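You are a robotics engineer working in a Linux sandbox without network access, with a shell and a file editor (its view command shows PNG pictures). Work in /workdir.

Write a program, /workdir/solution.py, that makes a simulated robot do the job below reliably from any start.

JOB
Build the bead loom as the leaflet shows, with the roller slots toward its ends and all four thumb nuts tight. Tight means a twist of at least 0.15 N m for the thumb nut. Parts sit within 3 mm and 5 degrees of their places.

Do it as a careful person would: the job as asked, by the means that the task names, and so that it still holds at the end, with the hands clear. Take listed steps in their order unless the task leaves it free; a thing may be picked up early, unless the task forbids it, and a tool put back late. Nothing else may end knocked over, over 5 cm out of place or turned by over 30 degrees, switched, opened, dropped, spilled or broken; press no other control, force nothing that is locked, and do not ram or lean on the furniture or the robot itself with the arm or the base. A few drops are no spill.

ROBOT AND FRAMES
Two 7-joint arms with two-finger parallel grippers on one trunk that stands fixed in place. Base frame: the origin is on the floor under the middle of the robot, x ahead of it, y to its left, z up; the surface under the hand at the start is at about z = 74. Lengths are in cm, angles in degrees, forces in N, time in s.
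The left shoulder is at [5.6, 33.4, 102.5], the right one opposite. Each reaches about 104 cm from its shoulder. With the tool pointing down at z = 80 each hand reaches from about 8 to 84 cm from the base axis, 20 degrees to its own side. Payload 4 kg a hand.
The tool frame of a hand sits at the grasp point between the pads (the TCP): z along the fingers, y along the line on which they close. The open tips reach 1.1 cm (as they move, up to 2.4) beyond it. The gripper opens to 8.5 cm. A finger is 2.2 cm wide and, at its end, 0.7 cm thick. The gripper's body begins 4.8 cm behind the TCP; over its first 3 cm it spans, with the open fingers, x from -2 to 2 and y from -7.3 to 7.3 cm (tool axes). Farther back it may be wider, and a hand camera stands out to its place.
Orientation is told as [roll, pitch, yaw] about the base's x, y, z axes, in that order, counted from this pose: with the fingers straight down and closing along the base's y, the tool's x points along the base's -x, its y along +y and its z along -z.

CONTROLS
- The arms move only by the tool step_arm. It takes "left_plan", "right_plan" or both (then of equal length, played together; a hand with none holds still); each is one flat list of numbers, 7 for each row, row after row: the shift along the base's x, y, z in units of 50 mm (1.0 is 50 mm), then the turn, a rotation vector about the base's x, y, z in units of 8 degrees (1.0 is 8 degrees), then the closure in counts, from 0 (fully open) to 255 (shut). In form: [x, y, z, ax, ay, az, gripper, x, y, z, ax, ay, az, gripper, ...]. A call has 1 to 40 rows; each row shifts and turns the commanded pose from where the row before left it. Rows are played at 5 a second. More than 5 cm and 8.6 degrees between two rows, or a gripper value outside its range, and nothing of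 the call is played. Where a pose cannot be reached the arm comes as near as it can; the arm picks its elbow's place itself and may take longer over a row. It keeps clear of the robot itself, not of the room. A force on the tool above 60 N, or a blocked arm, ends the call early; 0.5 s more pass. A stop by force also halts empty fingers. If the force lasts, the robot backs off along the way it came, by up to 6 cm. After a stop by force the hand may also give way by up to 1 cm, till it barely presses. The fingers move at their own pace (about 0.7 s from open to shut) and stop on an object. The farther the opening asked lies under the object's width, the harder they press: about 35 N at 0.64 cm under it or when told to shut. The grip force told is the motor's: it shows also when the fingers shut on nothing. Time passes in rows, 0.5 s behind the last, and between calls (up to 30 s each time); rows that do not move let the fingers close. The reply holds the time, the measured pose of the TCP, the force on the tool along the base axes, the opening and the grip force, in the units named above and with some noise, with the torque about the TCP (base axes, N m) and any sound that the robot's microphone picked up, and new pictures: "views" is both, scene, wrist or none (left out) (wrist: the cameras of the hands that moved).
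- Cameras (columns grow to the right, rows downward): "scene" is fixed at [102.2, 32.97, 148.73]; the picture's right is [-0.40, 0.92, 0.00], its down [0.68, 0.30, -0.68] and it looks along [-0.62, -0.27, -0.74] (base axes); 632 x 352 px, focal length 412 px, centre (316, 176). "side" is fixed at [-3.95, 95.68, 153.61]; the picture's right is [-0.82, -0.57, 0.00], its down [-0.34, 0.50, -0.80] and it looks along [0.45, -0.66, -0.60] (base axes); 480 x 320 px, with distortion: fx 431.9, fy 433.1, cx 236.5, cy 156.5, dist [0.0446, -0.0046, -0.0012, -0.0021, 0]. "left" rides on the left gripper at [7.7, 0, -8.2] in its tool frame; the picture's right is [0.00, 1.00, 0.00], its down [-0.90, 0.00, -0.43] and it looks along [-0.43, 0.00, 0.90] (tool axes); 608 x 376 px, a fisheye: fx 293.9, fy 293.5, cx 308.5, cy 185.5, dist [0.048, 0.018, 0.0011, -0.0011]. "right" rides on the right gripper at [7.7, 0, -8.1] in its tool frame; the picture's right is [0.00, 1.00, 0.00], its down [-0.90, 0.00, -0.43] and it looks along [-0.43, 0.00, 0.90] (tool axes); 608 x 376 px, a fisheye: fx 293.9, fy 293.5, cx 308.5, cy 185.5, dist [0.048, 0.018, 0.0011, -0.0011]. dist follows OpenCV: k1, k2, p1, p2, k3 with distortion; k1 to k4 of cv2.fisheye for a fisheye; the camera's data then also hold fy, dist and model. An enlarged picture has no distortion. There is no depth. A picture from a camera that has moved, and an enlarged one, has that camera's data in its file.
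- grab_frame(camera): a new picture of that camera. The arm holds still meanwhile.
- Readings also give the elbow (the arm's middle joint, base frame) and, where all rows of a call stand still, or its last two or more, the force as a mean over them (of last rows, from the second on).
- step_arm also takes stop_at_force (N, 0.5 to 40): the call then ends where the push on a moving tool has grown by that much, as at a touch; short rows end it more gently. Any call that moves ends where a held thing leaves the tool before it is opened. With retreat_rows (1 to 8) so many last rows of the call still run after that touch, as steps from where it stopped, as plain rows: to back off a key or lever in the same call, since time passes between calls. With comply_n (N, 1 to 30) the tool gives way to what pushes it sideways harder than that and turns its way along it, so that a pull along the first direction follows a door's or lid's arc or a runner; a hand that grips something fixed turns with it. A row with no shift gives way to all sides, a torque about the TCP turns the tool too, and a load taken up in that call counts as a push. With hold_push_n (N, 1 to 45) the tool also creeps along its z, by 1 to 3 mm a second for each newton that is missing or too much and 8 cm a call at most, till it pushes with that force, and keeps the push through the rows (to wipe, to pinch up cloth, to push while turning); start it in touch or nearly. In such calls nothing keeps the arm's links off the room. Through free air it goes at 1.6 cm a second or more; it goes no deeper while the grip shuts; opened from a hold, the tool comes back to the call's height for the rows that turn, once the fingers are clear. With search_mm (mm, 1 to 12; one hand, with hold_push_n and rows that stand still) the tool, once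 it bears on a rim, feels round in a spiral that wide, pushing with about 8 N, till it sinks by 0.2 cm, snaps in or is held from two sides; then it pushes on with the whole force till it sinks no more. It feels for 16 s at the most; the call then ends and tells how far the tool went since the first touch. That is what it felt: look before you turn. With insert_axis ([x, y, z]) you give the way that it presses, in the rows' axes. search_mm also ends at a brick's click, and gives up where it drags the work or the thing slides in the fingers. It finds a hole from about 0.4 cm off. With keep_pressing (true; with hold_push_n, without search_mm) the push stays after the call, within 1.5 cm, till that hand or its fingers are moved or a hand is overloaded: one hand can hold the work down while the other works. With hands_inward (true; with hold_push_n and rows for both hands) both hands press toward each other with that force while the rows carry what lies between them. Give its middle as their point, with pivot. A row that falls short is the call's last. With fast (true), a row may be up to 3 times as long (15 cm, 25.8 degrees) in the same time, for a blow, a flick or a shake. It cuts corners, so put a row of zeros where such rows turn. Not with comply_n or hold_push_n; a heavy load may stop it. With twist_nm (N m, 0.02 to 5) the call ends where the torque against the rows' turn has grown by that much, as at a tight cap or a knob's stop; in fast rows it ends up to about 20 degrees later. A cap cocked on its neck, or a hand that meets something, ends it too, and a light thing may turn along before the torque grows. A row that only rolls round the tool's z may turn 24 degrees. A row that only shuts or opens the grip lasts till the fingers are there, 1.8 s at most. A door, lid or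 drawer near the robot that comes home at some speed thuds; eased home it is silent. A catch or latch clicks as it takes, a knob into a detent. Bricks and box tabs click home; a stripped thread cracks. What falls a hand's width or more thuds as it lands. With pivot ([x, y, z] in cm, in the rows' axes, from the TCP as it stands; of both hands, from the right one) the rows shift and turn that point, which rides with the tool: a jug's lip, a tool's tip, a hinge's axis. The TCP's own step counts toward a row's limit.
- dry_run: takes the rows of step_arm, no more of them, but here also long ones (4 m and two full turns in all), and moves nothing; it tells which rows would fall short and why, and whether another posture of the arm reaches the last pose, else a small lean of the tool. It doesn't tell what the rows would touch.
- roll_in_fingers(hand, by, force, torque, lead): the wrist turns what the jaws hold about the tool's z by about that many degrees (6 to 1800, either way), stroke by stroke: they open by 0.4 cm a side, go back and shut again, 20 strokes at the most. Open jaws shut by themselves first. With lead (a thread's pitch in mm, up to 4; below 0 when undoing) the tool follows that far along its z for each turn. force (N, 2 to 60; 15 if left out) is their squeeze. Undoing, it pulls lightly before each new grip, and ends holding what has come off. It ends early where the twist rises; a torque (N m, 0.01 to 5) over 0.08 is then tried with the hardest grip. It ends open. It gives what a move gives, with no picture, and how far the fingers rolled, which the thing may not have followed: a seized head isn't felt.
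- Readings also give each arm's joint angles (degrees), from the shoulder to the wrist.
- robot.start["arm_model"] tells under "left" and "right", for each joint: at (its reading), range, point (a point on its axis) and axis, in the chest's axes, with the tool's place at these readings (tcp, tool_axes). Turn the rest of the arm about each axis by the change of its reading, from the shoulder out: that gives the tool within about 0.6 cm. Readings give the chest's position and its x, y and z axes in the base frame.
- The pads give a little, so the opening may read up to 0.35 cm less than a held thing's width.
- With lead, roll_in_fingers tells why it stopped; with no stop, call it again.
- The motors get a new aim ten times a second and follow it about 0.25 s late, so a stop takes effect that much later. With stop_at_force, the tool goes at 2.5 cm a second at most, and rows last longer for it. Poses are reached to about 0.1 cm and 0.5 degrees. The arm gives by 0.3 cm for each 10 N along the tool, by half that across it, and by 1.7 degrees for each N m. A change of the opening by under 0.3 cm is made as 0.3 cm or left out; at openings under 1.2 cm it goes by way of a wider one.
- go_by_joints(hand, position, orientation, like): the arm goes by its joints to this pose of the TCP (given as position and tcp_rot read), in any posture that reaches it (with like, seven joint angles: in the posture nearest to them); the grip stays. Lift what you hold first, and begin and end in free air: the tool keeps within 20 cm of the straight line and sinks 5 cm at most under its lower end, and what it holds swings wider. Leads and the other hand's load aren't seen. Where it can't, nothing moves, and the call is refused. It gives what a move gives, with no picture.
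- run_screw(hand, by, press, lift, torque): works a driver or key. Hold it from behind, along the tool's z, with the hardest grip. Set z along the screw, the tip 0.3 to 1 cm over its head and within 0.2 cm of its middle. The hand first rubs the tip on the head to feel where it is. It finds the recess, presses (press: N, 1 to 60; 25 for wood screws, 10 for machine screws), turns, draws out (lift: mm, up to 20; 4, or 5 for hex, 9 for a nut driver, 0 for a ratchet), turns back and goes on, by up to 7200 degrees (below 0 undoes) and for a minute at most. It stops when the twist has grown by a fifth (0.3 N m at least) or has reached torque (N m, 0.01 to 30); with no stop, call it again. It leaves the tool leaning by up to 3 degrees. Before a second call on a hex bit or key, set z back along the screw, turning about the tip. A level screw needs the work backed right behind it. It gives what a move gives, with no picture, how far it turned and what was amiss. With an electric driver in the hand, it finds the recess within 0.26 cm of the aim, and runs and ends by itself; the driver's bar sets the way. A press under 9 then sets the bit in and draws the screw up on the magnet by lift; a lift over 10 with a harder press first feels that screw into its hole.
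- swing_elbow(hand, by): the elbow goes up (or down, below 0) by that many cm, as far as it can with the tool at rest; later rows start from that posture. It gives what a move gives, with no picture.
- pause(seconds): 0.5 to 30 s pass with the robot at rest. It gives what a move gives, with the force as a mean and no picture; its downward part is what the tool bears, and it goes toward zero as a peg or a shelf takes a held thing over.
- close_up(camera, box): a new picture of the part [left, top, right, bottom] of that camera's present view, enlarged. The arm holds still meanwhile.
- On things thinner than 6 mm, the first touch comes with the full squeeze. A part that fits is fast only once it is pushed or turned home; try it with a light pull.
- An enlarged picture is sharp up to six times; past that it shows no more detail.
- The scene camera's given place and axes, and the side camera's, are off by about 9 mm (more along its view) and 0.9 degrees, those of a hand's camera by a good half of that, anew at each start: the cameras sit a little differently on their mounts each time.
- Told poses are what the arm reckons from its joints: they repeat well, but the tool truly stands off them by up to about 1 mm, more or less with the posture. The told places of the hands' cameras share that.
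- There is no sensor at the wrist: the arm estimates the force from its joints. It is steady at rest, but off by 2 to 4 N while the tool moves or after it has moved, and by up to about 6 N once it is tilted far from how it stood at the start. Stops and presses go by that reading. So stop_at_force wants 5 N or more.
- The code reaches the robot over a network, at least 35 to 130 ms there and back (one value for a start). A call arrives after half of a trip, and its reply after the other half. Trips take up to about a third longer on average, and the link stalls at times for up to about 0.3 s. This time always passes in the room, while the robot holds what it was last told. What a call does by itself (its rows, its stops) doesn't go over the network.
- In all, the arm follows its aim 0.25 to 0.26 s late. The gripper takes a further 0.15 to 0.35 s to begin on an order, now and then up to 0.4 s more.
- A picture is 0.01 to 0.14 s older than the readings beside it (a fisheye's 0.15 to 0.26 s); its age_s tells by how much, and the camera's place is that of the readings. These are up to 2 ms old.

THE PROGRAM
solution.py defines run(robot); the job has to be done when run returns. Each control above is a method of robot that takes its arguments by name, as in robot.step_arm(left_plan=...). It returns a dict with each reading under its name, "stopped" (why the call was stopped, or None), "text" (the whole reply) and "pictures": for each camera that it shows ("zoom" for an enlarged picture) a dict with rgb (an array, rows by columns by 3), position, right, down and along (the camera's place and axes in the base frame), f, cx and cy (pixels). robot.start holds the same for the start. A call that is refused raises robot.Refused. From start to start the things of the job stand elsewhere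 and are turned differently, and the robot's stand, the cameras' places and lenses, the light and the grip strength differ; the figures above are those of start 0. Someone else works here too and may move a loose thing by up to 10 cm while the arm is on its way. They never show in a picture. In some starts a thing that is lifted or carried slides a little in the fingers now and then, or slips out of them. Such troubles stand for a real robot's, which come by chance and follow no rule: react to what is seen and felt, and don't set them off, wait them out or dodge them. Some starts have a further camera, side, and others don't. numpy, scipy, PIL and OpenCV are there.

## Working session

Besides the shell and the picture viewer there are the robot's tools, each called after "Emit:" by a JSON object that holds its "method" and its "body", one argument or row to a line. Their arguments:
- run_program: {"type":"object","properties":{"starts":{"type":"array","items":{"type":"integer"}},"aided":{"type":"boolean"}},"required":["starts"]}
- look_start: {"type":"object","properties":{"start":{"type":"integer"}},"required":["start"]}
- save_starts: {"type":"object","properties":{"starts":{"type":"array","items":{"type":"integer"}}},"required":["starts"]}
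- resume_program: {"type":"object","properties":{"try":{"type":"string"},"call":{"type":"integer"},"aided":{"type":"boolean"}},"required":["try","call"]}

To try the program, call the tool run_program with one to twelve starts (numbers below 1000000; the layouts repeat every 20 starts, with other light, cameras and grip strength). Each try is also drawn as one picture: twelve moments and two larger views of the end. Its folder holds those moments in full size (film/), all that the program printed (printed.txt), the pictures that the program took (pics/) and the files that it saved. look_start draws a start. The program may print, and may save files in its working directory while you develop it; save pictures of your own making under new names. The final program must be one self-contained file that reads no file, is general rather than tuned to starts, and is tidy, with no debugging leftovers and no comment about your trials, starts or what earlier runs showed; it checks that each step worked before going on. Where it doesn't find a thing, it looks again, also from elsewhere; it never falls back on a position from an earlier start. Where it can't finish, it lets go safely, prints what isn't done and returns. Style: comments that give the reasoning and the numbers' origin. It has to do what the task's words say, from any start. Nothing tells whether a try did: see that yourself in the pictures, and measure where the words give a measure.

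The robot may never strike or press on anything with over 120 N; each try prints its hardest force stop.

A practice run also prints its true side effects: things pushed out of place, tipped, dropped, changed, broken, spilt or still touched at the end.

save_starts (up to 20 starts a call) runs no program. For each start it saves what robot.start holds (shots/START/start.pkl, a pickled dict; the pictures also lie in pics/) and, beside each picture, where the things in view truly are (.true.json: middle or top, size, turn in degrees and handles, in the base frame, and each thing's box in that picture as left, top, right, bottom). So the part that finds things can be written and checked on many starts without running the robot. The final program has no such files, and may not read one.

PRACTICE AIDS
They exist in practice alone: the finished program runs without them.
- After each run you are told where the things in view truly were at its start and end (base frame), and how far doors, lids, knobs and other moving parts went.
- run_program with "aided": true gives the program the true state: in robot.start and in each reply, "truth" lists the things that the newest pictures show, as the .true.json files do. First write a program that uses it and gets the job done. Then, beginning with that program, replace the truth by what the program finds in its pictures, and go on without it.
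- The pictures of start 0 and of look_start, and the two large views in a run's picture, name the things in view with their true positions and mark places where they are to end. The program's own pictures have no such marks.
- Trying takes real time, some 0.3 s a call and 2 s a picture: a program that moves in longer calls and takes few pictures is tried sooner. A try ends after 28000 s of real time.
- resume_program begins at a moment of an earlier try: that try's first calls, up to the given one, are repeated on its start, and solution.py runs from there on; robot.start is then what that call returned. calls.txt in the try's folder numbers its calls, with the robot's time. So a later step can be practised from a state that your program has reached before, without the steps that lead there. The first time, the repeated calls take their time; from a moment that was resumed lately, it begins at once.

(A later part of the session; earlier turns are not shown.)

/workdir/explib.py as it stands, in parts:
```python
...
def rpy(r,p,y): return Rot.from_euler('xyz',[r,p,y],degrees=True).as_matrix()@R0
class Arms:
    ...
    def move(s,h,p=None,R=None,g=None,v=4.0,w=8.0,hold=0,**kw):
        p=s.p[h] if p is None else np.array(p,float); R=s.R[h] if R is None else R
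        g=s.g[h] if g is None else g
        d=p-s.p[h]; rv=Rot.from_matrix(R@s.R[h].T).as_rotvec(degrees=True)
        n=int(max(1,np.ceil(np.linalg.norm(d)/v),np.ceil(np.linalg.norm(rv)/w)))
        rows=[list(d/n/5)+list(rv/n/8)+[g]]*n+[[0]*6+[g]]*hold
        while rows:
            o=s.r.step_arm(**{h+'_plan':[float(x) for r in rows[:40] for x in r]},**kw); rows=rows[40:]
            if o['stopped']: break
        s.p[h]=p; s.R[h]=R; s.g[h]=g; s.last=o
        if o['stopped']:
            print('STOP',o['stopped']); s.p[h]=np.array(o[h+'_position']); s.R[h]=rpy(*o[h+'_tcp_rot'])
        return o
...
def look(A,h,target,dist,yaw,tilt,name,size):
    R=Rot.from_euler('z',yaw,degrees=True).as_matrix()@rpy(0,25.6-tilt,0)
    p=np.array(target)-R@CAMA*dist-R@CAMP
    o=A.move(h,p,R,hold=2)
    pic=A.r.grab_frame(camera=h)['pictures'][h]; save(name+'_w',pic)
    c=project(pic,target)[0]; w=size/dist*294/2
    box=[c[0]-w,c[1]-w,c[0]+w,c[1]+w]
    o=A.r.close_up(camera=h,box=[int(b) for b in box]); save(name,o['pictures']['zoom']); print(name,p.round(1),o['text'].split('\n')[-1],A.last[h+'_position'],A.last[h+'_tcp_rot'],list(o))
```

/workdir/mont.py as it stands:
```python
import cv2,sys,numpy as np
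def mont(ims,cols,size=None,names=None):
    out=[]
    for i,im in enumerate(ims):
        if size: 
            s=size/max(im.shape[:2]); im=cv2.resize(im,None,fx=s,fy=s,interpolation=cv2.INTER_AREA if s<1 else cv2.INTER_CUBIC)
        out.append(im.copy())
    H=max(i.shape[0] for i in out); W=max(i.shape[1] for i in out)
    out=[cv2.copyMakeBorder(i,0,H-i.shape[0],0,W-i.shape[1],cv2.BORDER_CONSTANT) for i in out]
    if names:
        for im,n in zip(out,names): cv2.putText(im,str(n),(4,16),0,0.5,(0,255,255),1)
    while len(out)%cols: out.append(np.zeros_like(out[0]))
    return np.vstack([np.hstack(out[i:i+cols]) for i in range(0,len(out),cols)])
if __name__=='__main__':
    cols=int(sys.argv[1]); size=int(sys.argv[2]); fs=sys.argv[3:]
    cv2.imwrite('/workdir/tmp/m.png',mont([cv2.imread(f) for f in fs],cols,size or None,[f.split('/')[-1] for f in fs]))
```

View /workdir/tmp/a.png

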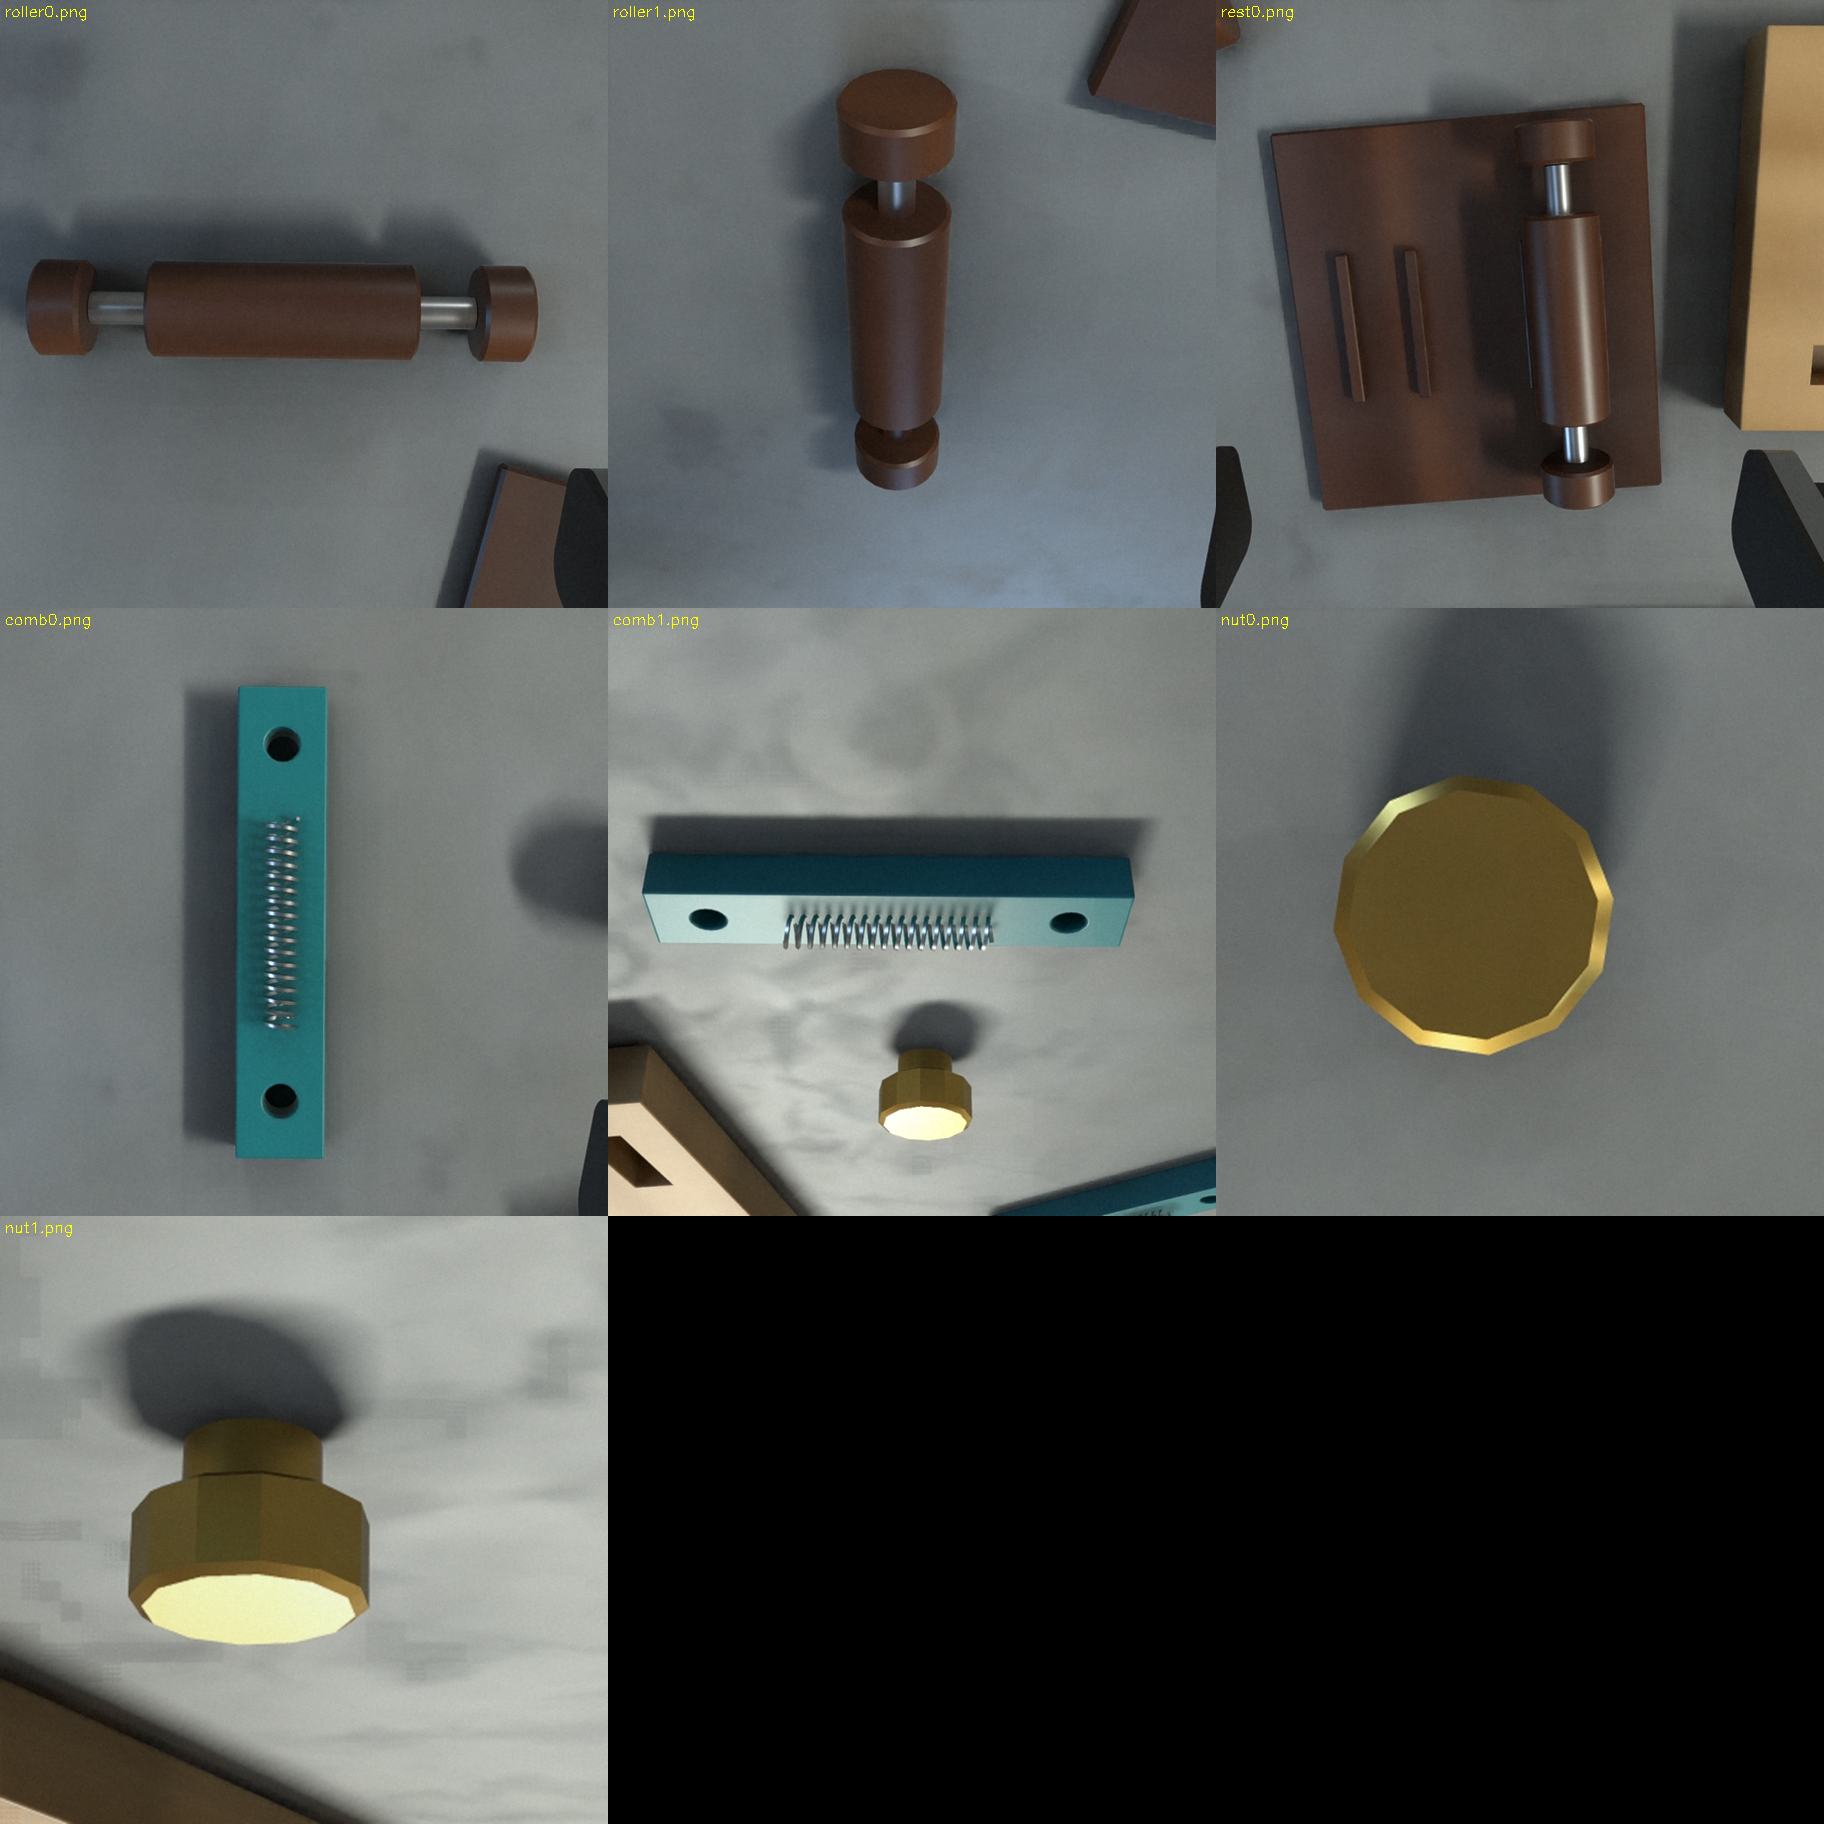

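View /workdir/tmp/m.png

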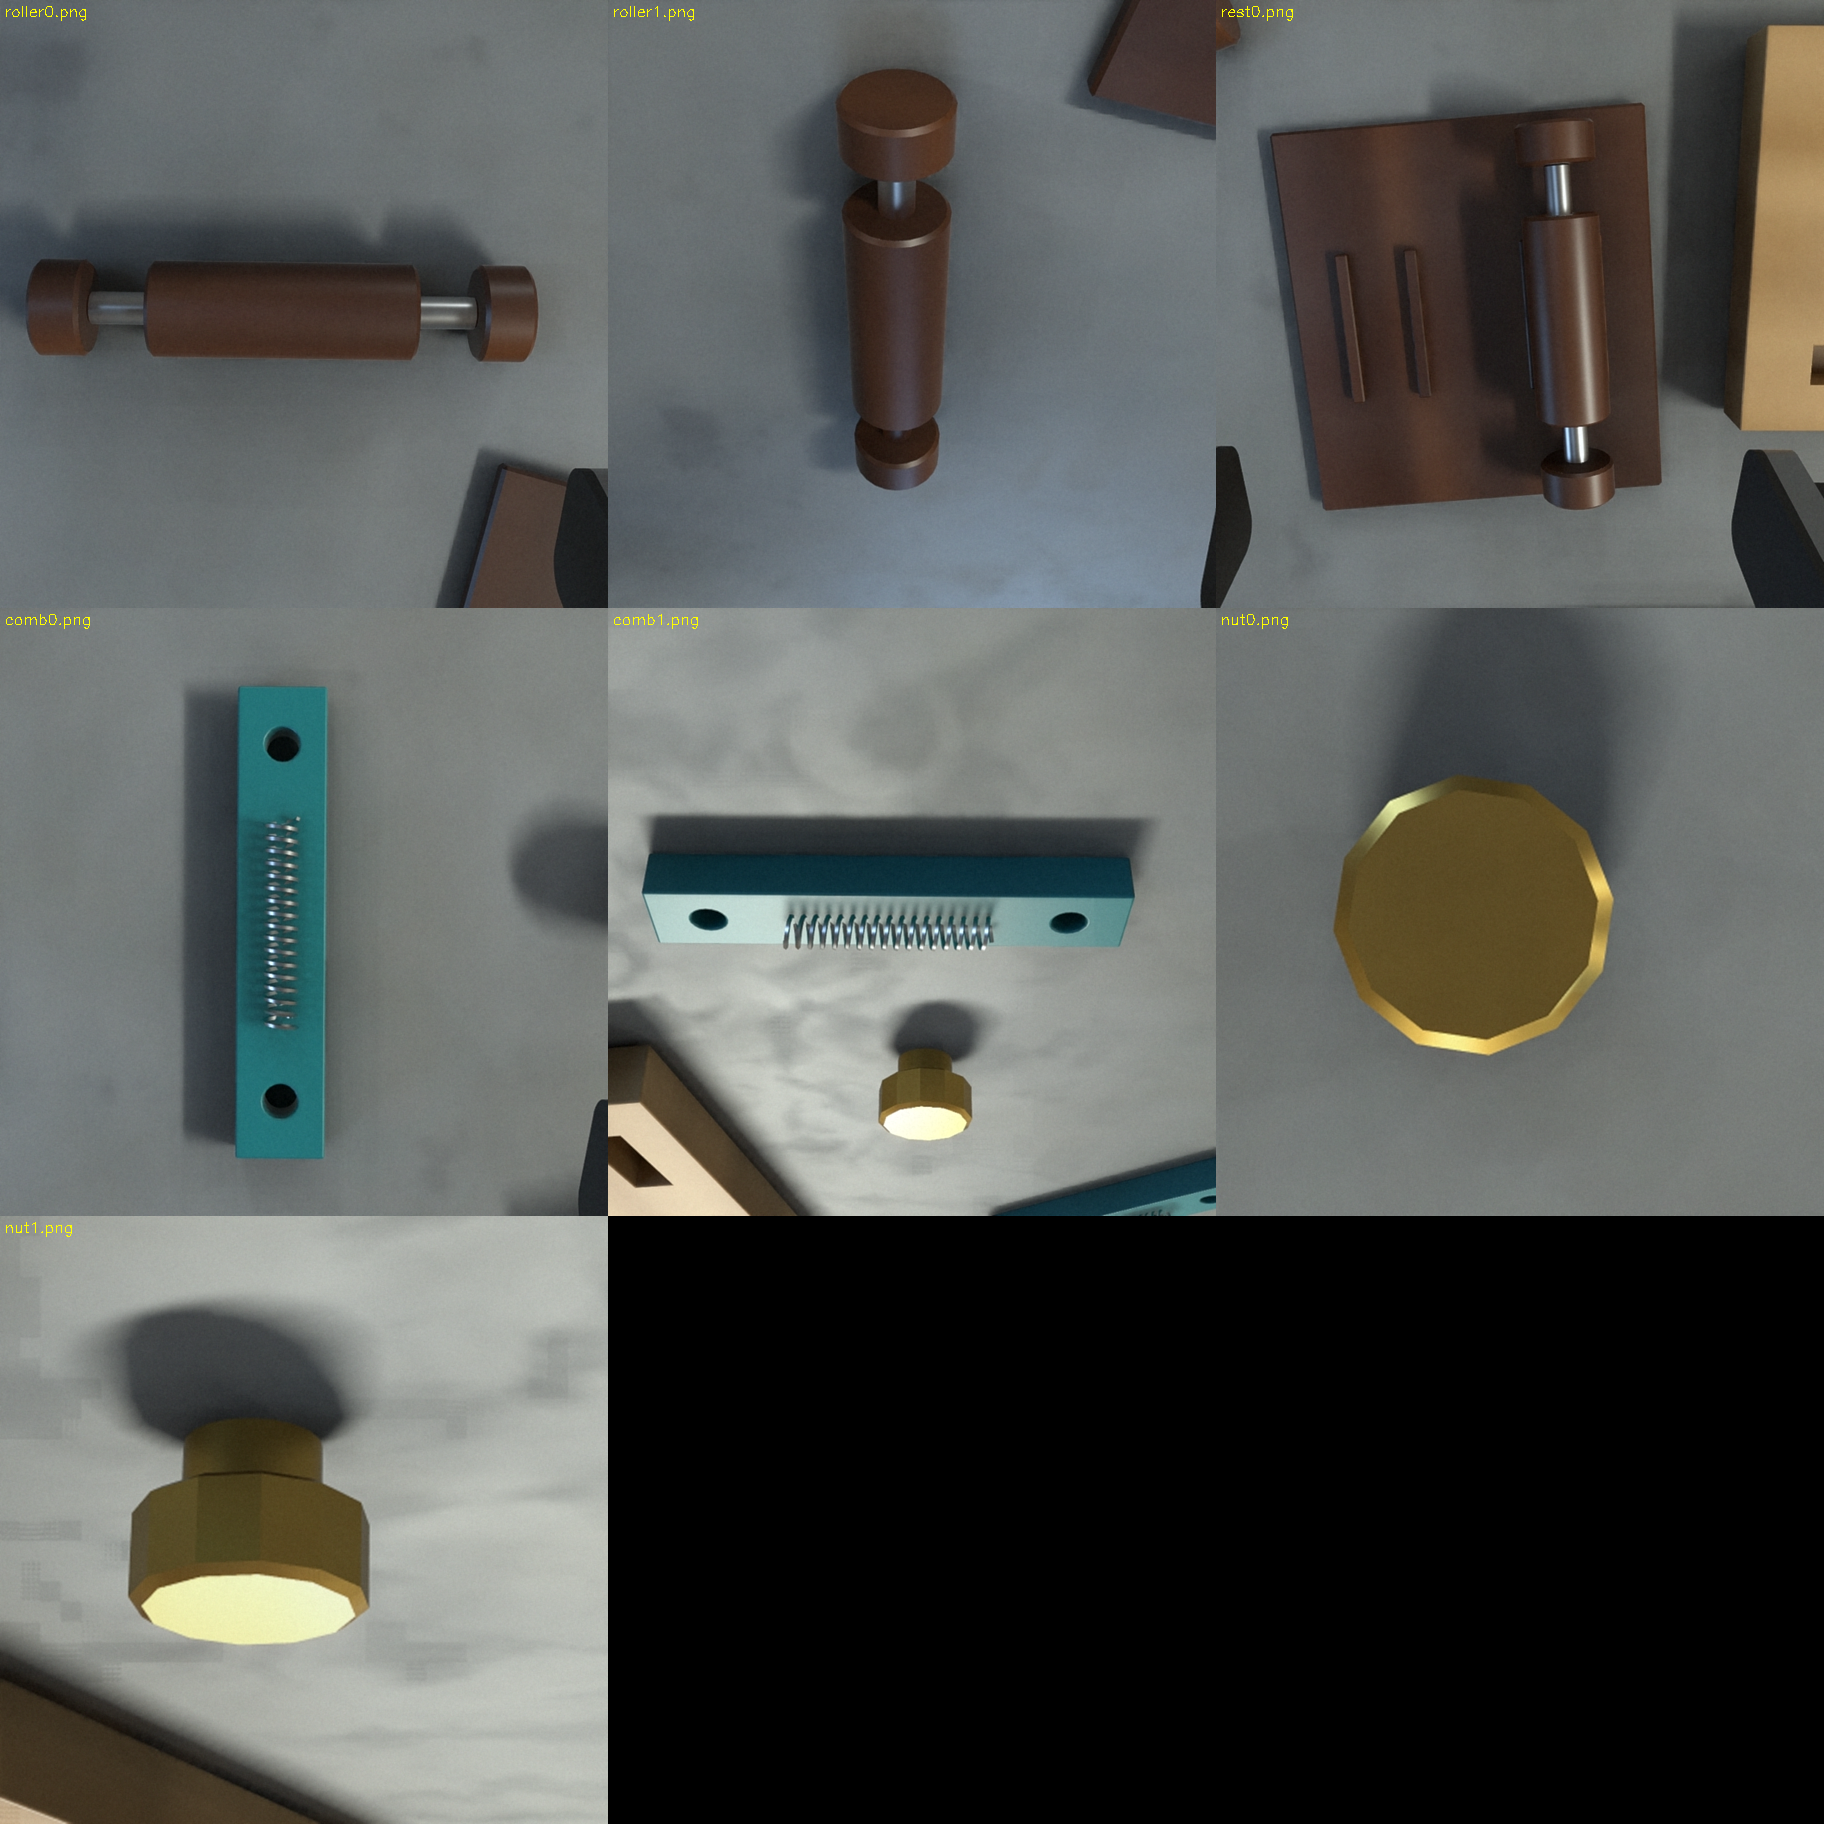

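```bash
cd /workdir; python3 - <<'E'
s=open('explib.py').read()
s=s.replace("        d=p-s.p[h];","        if np.linalg.norm(np.array(s.last[h+'_position'])-s.p[h])>0.3:\n            s.p[h]=np.array(s.last[h+'_position']); s.R[h]=rpy(*s.last[h+'_tcp_rot'])\n        d=p-s.p[h];")
s=s.replace("box=[c[0]-w,c[1]-w,c[0]+w,c[1]+w]","box=[max(0,c[0]-w),max(0,c[1]-w),min(608,c[0]+w),min(376,c[1]+w)]")
s=s.replace(",list(o))",",A.last[h+'_joint angles'])")
open('explib.py','w').write(s)
E
cat explib.py > solution.py; cat >> solution.py <<'E'
def run(robot):
    A=Arms(robot)
    A.move('right',[40,-30,105])
    for y in (30,60,90,120,150):
        o=A.move('right',None,rpy(0,0,y),hold=1); print(y,o['right_tcp_rot'],o['right_joint angles'],o['clock'],[l for l in o['text'].split('\n') if not l.startswith(('left_','right_','chest','clock'))])
    A.move('right',[40,-30,105],rpy(0,0,30));A.move('right',[40,-30,105],rpy(0,0,-90))
    A.move('left',[44,31,100],rpy(0,0,40))
    look(A,'left',[44.1,31.5,80],24,22,55,'cheek0',13)
    look(A,'left',[44.1,31.5,82],22,82,0,'cheek1',10)
    look(A,'left',[52.4,30.3,80],28,82,0,'cheek2',24)
    look(A,'left',[44.1,31.5,80],28,82,50,'cheek3',13)
    A.move('left',[50,31,100],rpy(0,0,130))
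    look(A,'left',[60.7,29.2,80],24,172,55,'cheek4',13)
    A.move('left',[50,31,100],rpy(0,0,130))
    look(A,'left',[59.2,18,76],22,90,0,'base0',15)
    look(A,'left',[59.2,7.7,76],30,90,0,'base1',34)
    look(A,'left',[55.2,18,76],20,45,25,'base2',7)
    o=robot.dry_run(left_plan=[2,-8,0,0,0,0,0]); print(o)
E
```

```text
(no output)
```

Emit:
{"method": "run_program", "body": {
  "starts": [0],
  "aided": true
}}

```text
start 0: the program ran to its end; ended at 40 s after 36 calls; force stops 0; side effects: none; picture: runs/005_start0/film.png
truly, at the start (base frame, cm): loom base middle [59.2, 7.7, 75.0], turned 90.0 degrees; loom cheek middle [44.1, 31.5, 79.0], turned -98.0 degrees; loom cheek middle [49.6, 30.7, 79.0], turned -98.0 degrees; loom cheek middle [55.2, 29.9, 79.0], turned -98.0 degrees; loom cheek middle [60.7, 29.2, 79.0], turned -98.0 degrees; warp roller middle [61.8, -12.9, 75.8], turned -85.0 degrees; warp comb middle [40.7, 8.0, 74.9], turned -61.0 degrees; warp roller middle [54.4, -29.1, 75.2], turned -160.0 degrees; warp comb middle [44.7, -13.4, 74.9], turned 78.0 degrees; thumb nut middle [51.8, 38.8, 75.0], turned -146.0 degrees; thumb nut middle [69.4, 15.9, 75.0], turned 61.0 degrees; thumb nut middle [45.6, -4.4, 75.0], turned -65.0 degrees; thumb nut middle [69.1, 6.8, 75.0], turned 139.0 degrees; cheek rack middle [52.4, 30.3, 74.8], turned -98.0 degrees; roller rest middle [62.1, -15.9, 74.5], turned -85.0 degrees
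truly, at the end (base frame, cm): loom base middle [59.2, 7.7, 75.0], turned 90.0 degrees; loom cheek middle [44.1, 31.5, 79.0], turned -98.0 degrees; loom cheek middle [49.6, 30.7, 79.0], turned -98.0 degrees; loom cheek middle [55.2, 29.9, 79.0], turned -98.0 degrees; loom cheek middle [60.7, 29.2, 79.0], turned -98.0 degrees; warp roller middle [61.8, -12.9, 75.8], turned -85.0 degrees; warp comb middle [40.7, 8.0, 74.9], turned -61.0 degrees; warp roller middle [54.4, -29.1, 75.2], turned -160.0 degrees; warp comb middle [44.7, -13.4, 74.9], turned 78.0 degrees; thumb nut middle [51.8, 38.8, 75.0], turned -146.0 degrees; thumb nut middle [69.4, 15.9, 75.0], turned 61.0 degrees; thumb nut middle [45.6, -4.4, 75.0], turned -65.0 degrees; thumb nut middle [69.1, 6.8, 75.0], turned 139.0 degrees; cheek rack middle [52.4, 30.3, 74.8], turned -98.0 degrees; leaflet middle [82.9, 9.0, 87.3], turned -90.0 degrees; roller rest middle [62.1, -15.9, 74.5], turned -85.0 degrees
t pose from here; it does with the tool turned by [-21.0, -21.0, 0.0] degrees about the base axes)', 'left hand would fall short': 'row 1 (row 1: joint 4 at its end (1 is at the shoulder); short by 10.4 cm and 0.0 degrees; no clear posture reaches the last pose from here; it does with the tool turned by [-21.0, -21.0, 0.0] degrees about the base axes)', 'truth': [{'name': 'loom base', 'centre': [59.2, 7.7, 75.0], 'size': [30.0, 12.4, 2.0], 'yaw': 90.0, 'tilt': 0, 'foot_top_z': [74.0, 76.0]}, {'name': 'loom cheek', 'centre': [44.1, 31.5, 79.0], 'size': [6.4, 1.2, 9.0], 'yaw': -98.0, 'tilt': 0, 'foot_top_z': [74.4, 83.5]}, {'name': 'loom cheek', 'centre': [49.6, 30.7, 79.0], 'size': [6.4, 1.2, 9.0], 'yaw': -98.0, 'tilt': 0, 'foot_top_z': [74.4, 83.5]}, {'name': 'loom cheek', 'centre': [55.2, 29.9, 79.0],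 'size': [6.4, 1.2, 9.0], 'yaw': -98.0, 'tilt': 0, 'foot_top_z': [74.4, 83.5]}, {'name': 'loom cheek', 'centre': [60.7, 29.2, 79.0], 'size': [6.4, 1.2, 9.0], 'yaw': -98.0, 'tilt': 0, 'foot_top_z': [74.4, 83.5]}, {'name': 'warp roller', 'centre': [61.8, -12.9, 75.8], 'size': [2.4, 12.0, 2.3], 'yaw': -85.0, 'tilt': 0, 'foot_top_z': [74.6, 76.9]}, {'name': 'warp comb', 'centre': [40.7, 8.0, 74.9], 'size': [2.0, 10.6, 1.8], 'yaw': -61.0, 'tilt': 0, 'foot_top_z': [74.0, 75.8]}, {'name': 'warp roller', 'centre': [54.4, -29.1, 75.2], 'size': [2.4, 12.0, 2.3], 'yaw': -160.0, 'tilt': 0, 'foot_top_z': [74.0, 76.3]}, {'name': 'warp comb', 'centre': [44.7, -13.4, 74.9], 'size': [2.0, 10.6, 1.8], 'yaw': 78.0, 'tilt': 0, 'foot_top_z': [74.0, 75.8]}, {'name': 'thumb nut', 'centre': [51.8, 38.8, 75.0], 'size': [2.7, 2.7, 2.0], 'yaw': -146.0, 'tilt': 0, 'foot_top_z': [74.0, 76.0]}, {'name': 'thumb nut', 'centre': [69.4, 15.9, 75.0], 'size': [2.7, 2.7, 2.0], 'yaw': 61.0, 'tilt': 0, 'foot_top_z': [74.0, 76.0]}, {'name': 'thumb nut', 'centre': [45.6, -4.4, 75.0], 'size': [2.7, 2.7, 2.0], 'yaw': -65.0, 'tilt': 0, 'foot_top_z': [74.0, 76.0]}, {'name': 'thumb nut', 'centre': [69.1, 6.8, 75.0], 'size': [2.7, 2.7, 2.0], 'yaw': 139.0, 'tilt': 0, 'foot_top_z': [74.0, 76.0]}, {'name': 'cheek rack', 'centre': [52.4, 30.3, 74.8], 'size': [7.2, 22.0, 1.7], 'yaw': -98.0, 'tilt': 0, 'foot_top_z': [74.0, 75.7]}, {'name': 'leaflet', 'centre': [82.9, 9.0, 87.3], 'size': [42.0, 19.3, 26.5], 'yaw': -90.0, 'tilt': 0, 'foot_top_z': [74.0, 100.5]}, {'name': 'roller rest', 'centre': [62.1, -15.9, 74.5], 'size': [12.0, 13.0, 1.0], 'yaw': -85.0, 'tilt': 0, 'foot_top_z': [74.0, 75.0]}], 'pictures': {}}
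```

```bash
cd /workdir; cd runs/005_start0; head -c 2500 printed.txt; python3 ../../mont.py 3 560 cheek?.png base?.png
```

```text
30 [0.2, 0.1, 30.0] [-55.8, 25.5, -86.5, 98.6, 25.6, 80.8, 175.3] 5.0 ["right joints allow a turn about the tool's z of: [360.0, -40.0]"]
60 [-0.2, -0.1, 60.2] [-46.9, 51.9, -113.2, 99.1, 47.9, 102.0, 175.3] 6.6 ["right joints allow a turn about the tool's z of: [360.0, -10.0]"]
90 [-0.1, -0.3, 74.7] [-37.3, 64.8, -126.7, 99.5, 55.1, 117.3, 175.2] 7.7 ['right hand out of reach, approached as far as the arm can: row 3 (row 3: joint 6, 7 at its end (1 is at the shoulder); short by 0.2 cm and 8.0 degrees)', "right joints allow a turn about the tool's z of: [360.0, 0.0]"]
120 [-0.1, -0.2, 75.1] [-37.2, 64.8, -126.7, 99.5, 55.1, 117.3, 175.5] 8.5 ['right hand out of reach, approached as far as the arm can: row 1 (row 1: joint 6, 7 at its end (1 is at the shoulder); short by 0.1 cm and 7.0 degrees)', "right joints allow a turn about the tool's z of: [360.0, 0.0]"]
150 [-0.1, -0.3, 75.1] [-37.3, 64.9, -126.7, 99.7, 55.0, 117.3, 175.4] 9.2 ['right hand out of reach, approached as far as the arm can: row 1 (row 1: joint 6, 7 at its end (1 is at the shoulder); short by 0.1 cm and 7.0 degrees)', "right joints allow a turn about the tool's z of: [360.0, 0.0]"]
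cheek0 [35.8 28.2 90.4] 3.66 times; it has an f, cx and cy of its own [35.78, 28.18, 90.37] [-0.2, -29.5, 22.1] [-14.1, 8.3, -51.6, 144.4, 69.4, 33.6, 60.7]
cheek1 [44.6 34.8 93.3] 4.39 times; it has an f, cx and cy of its own [44.59, 34.87, 93.3] [0.1, 25.6, 82.2] [-57.5, 39.4, -59.2, 100.5, 9.0, 62.6, 96.8]
cheek2 [52.9 33.6 97.3] 2.16 times; it has an f, cx and cy of its own [52.88, 33.65, 97.25] [0.0, 25.5, 82.1] [-45.9, 43.4, -56.1, 81.7, 9.8, 73.7, 92.7]
cheek3 [42.6 20.5 93.7] 4.33 times; it has an f, cx and cy of its own [42.62, 20.55, 93.75] [-0.2, -24.6, 82.1] [9.5, 30.4, -38.6, 100.7, 38.7, 76.1, 34.5]
cheek4 [69.6 28.  90.4] 3.55 times; it has an f, cx and cy of its own [64.57, 28.7, 92.87] [2.1, -22.0, 160.7] [3.6, 68.6, -17.6, 16.0, 18.7, 118.1, 11.2]
base0 [59.2 21.4 87.3] 2.84 times; it has an f, cx and cy of its own [59.12, 21.42, 87.36] [-0.1, 25.8, 89.9] [-26.3, 50.3, -45.0, 83.9, 9.0, 53.2, 79.4]
base1 [59.2 11.1 95.3] 1.49 times; it has an f, cx and cy of its own [59.17, 11.12, 95.32] [-0.1, 25.8, 89.9] [-14.6, 44.5, -45.3, 76.6, 6.5, 59.6, 68.4]
base2 [54.6 17.4 85.8] 5.79 times; it has an f, cx and cy of its own [54.58, 17.46, 85.96] [-0.1, 0.9, 45.0] [-6.5, 45.4, -41.5, 87.4, 32.0, 60.0, 92.0]
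{'stopped': None, 'text': 'left hand would fall short: row 1 (row 1: joint 4 at its end (1 is at
```

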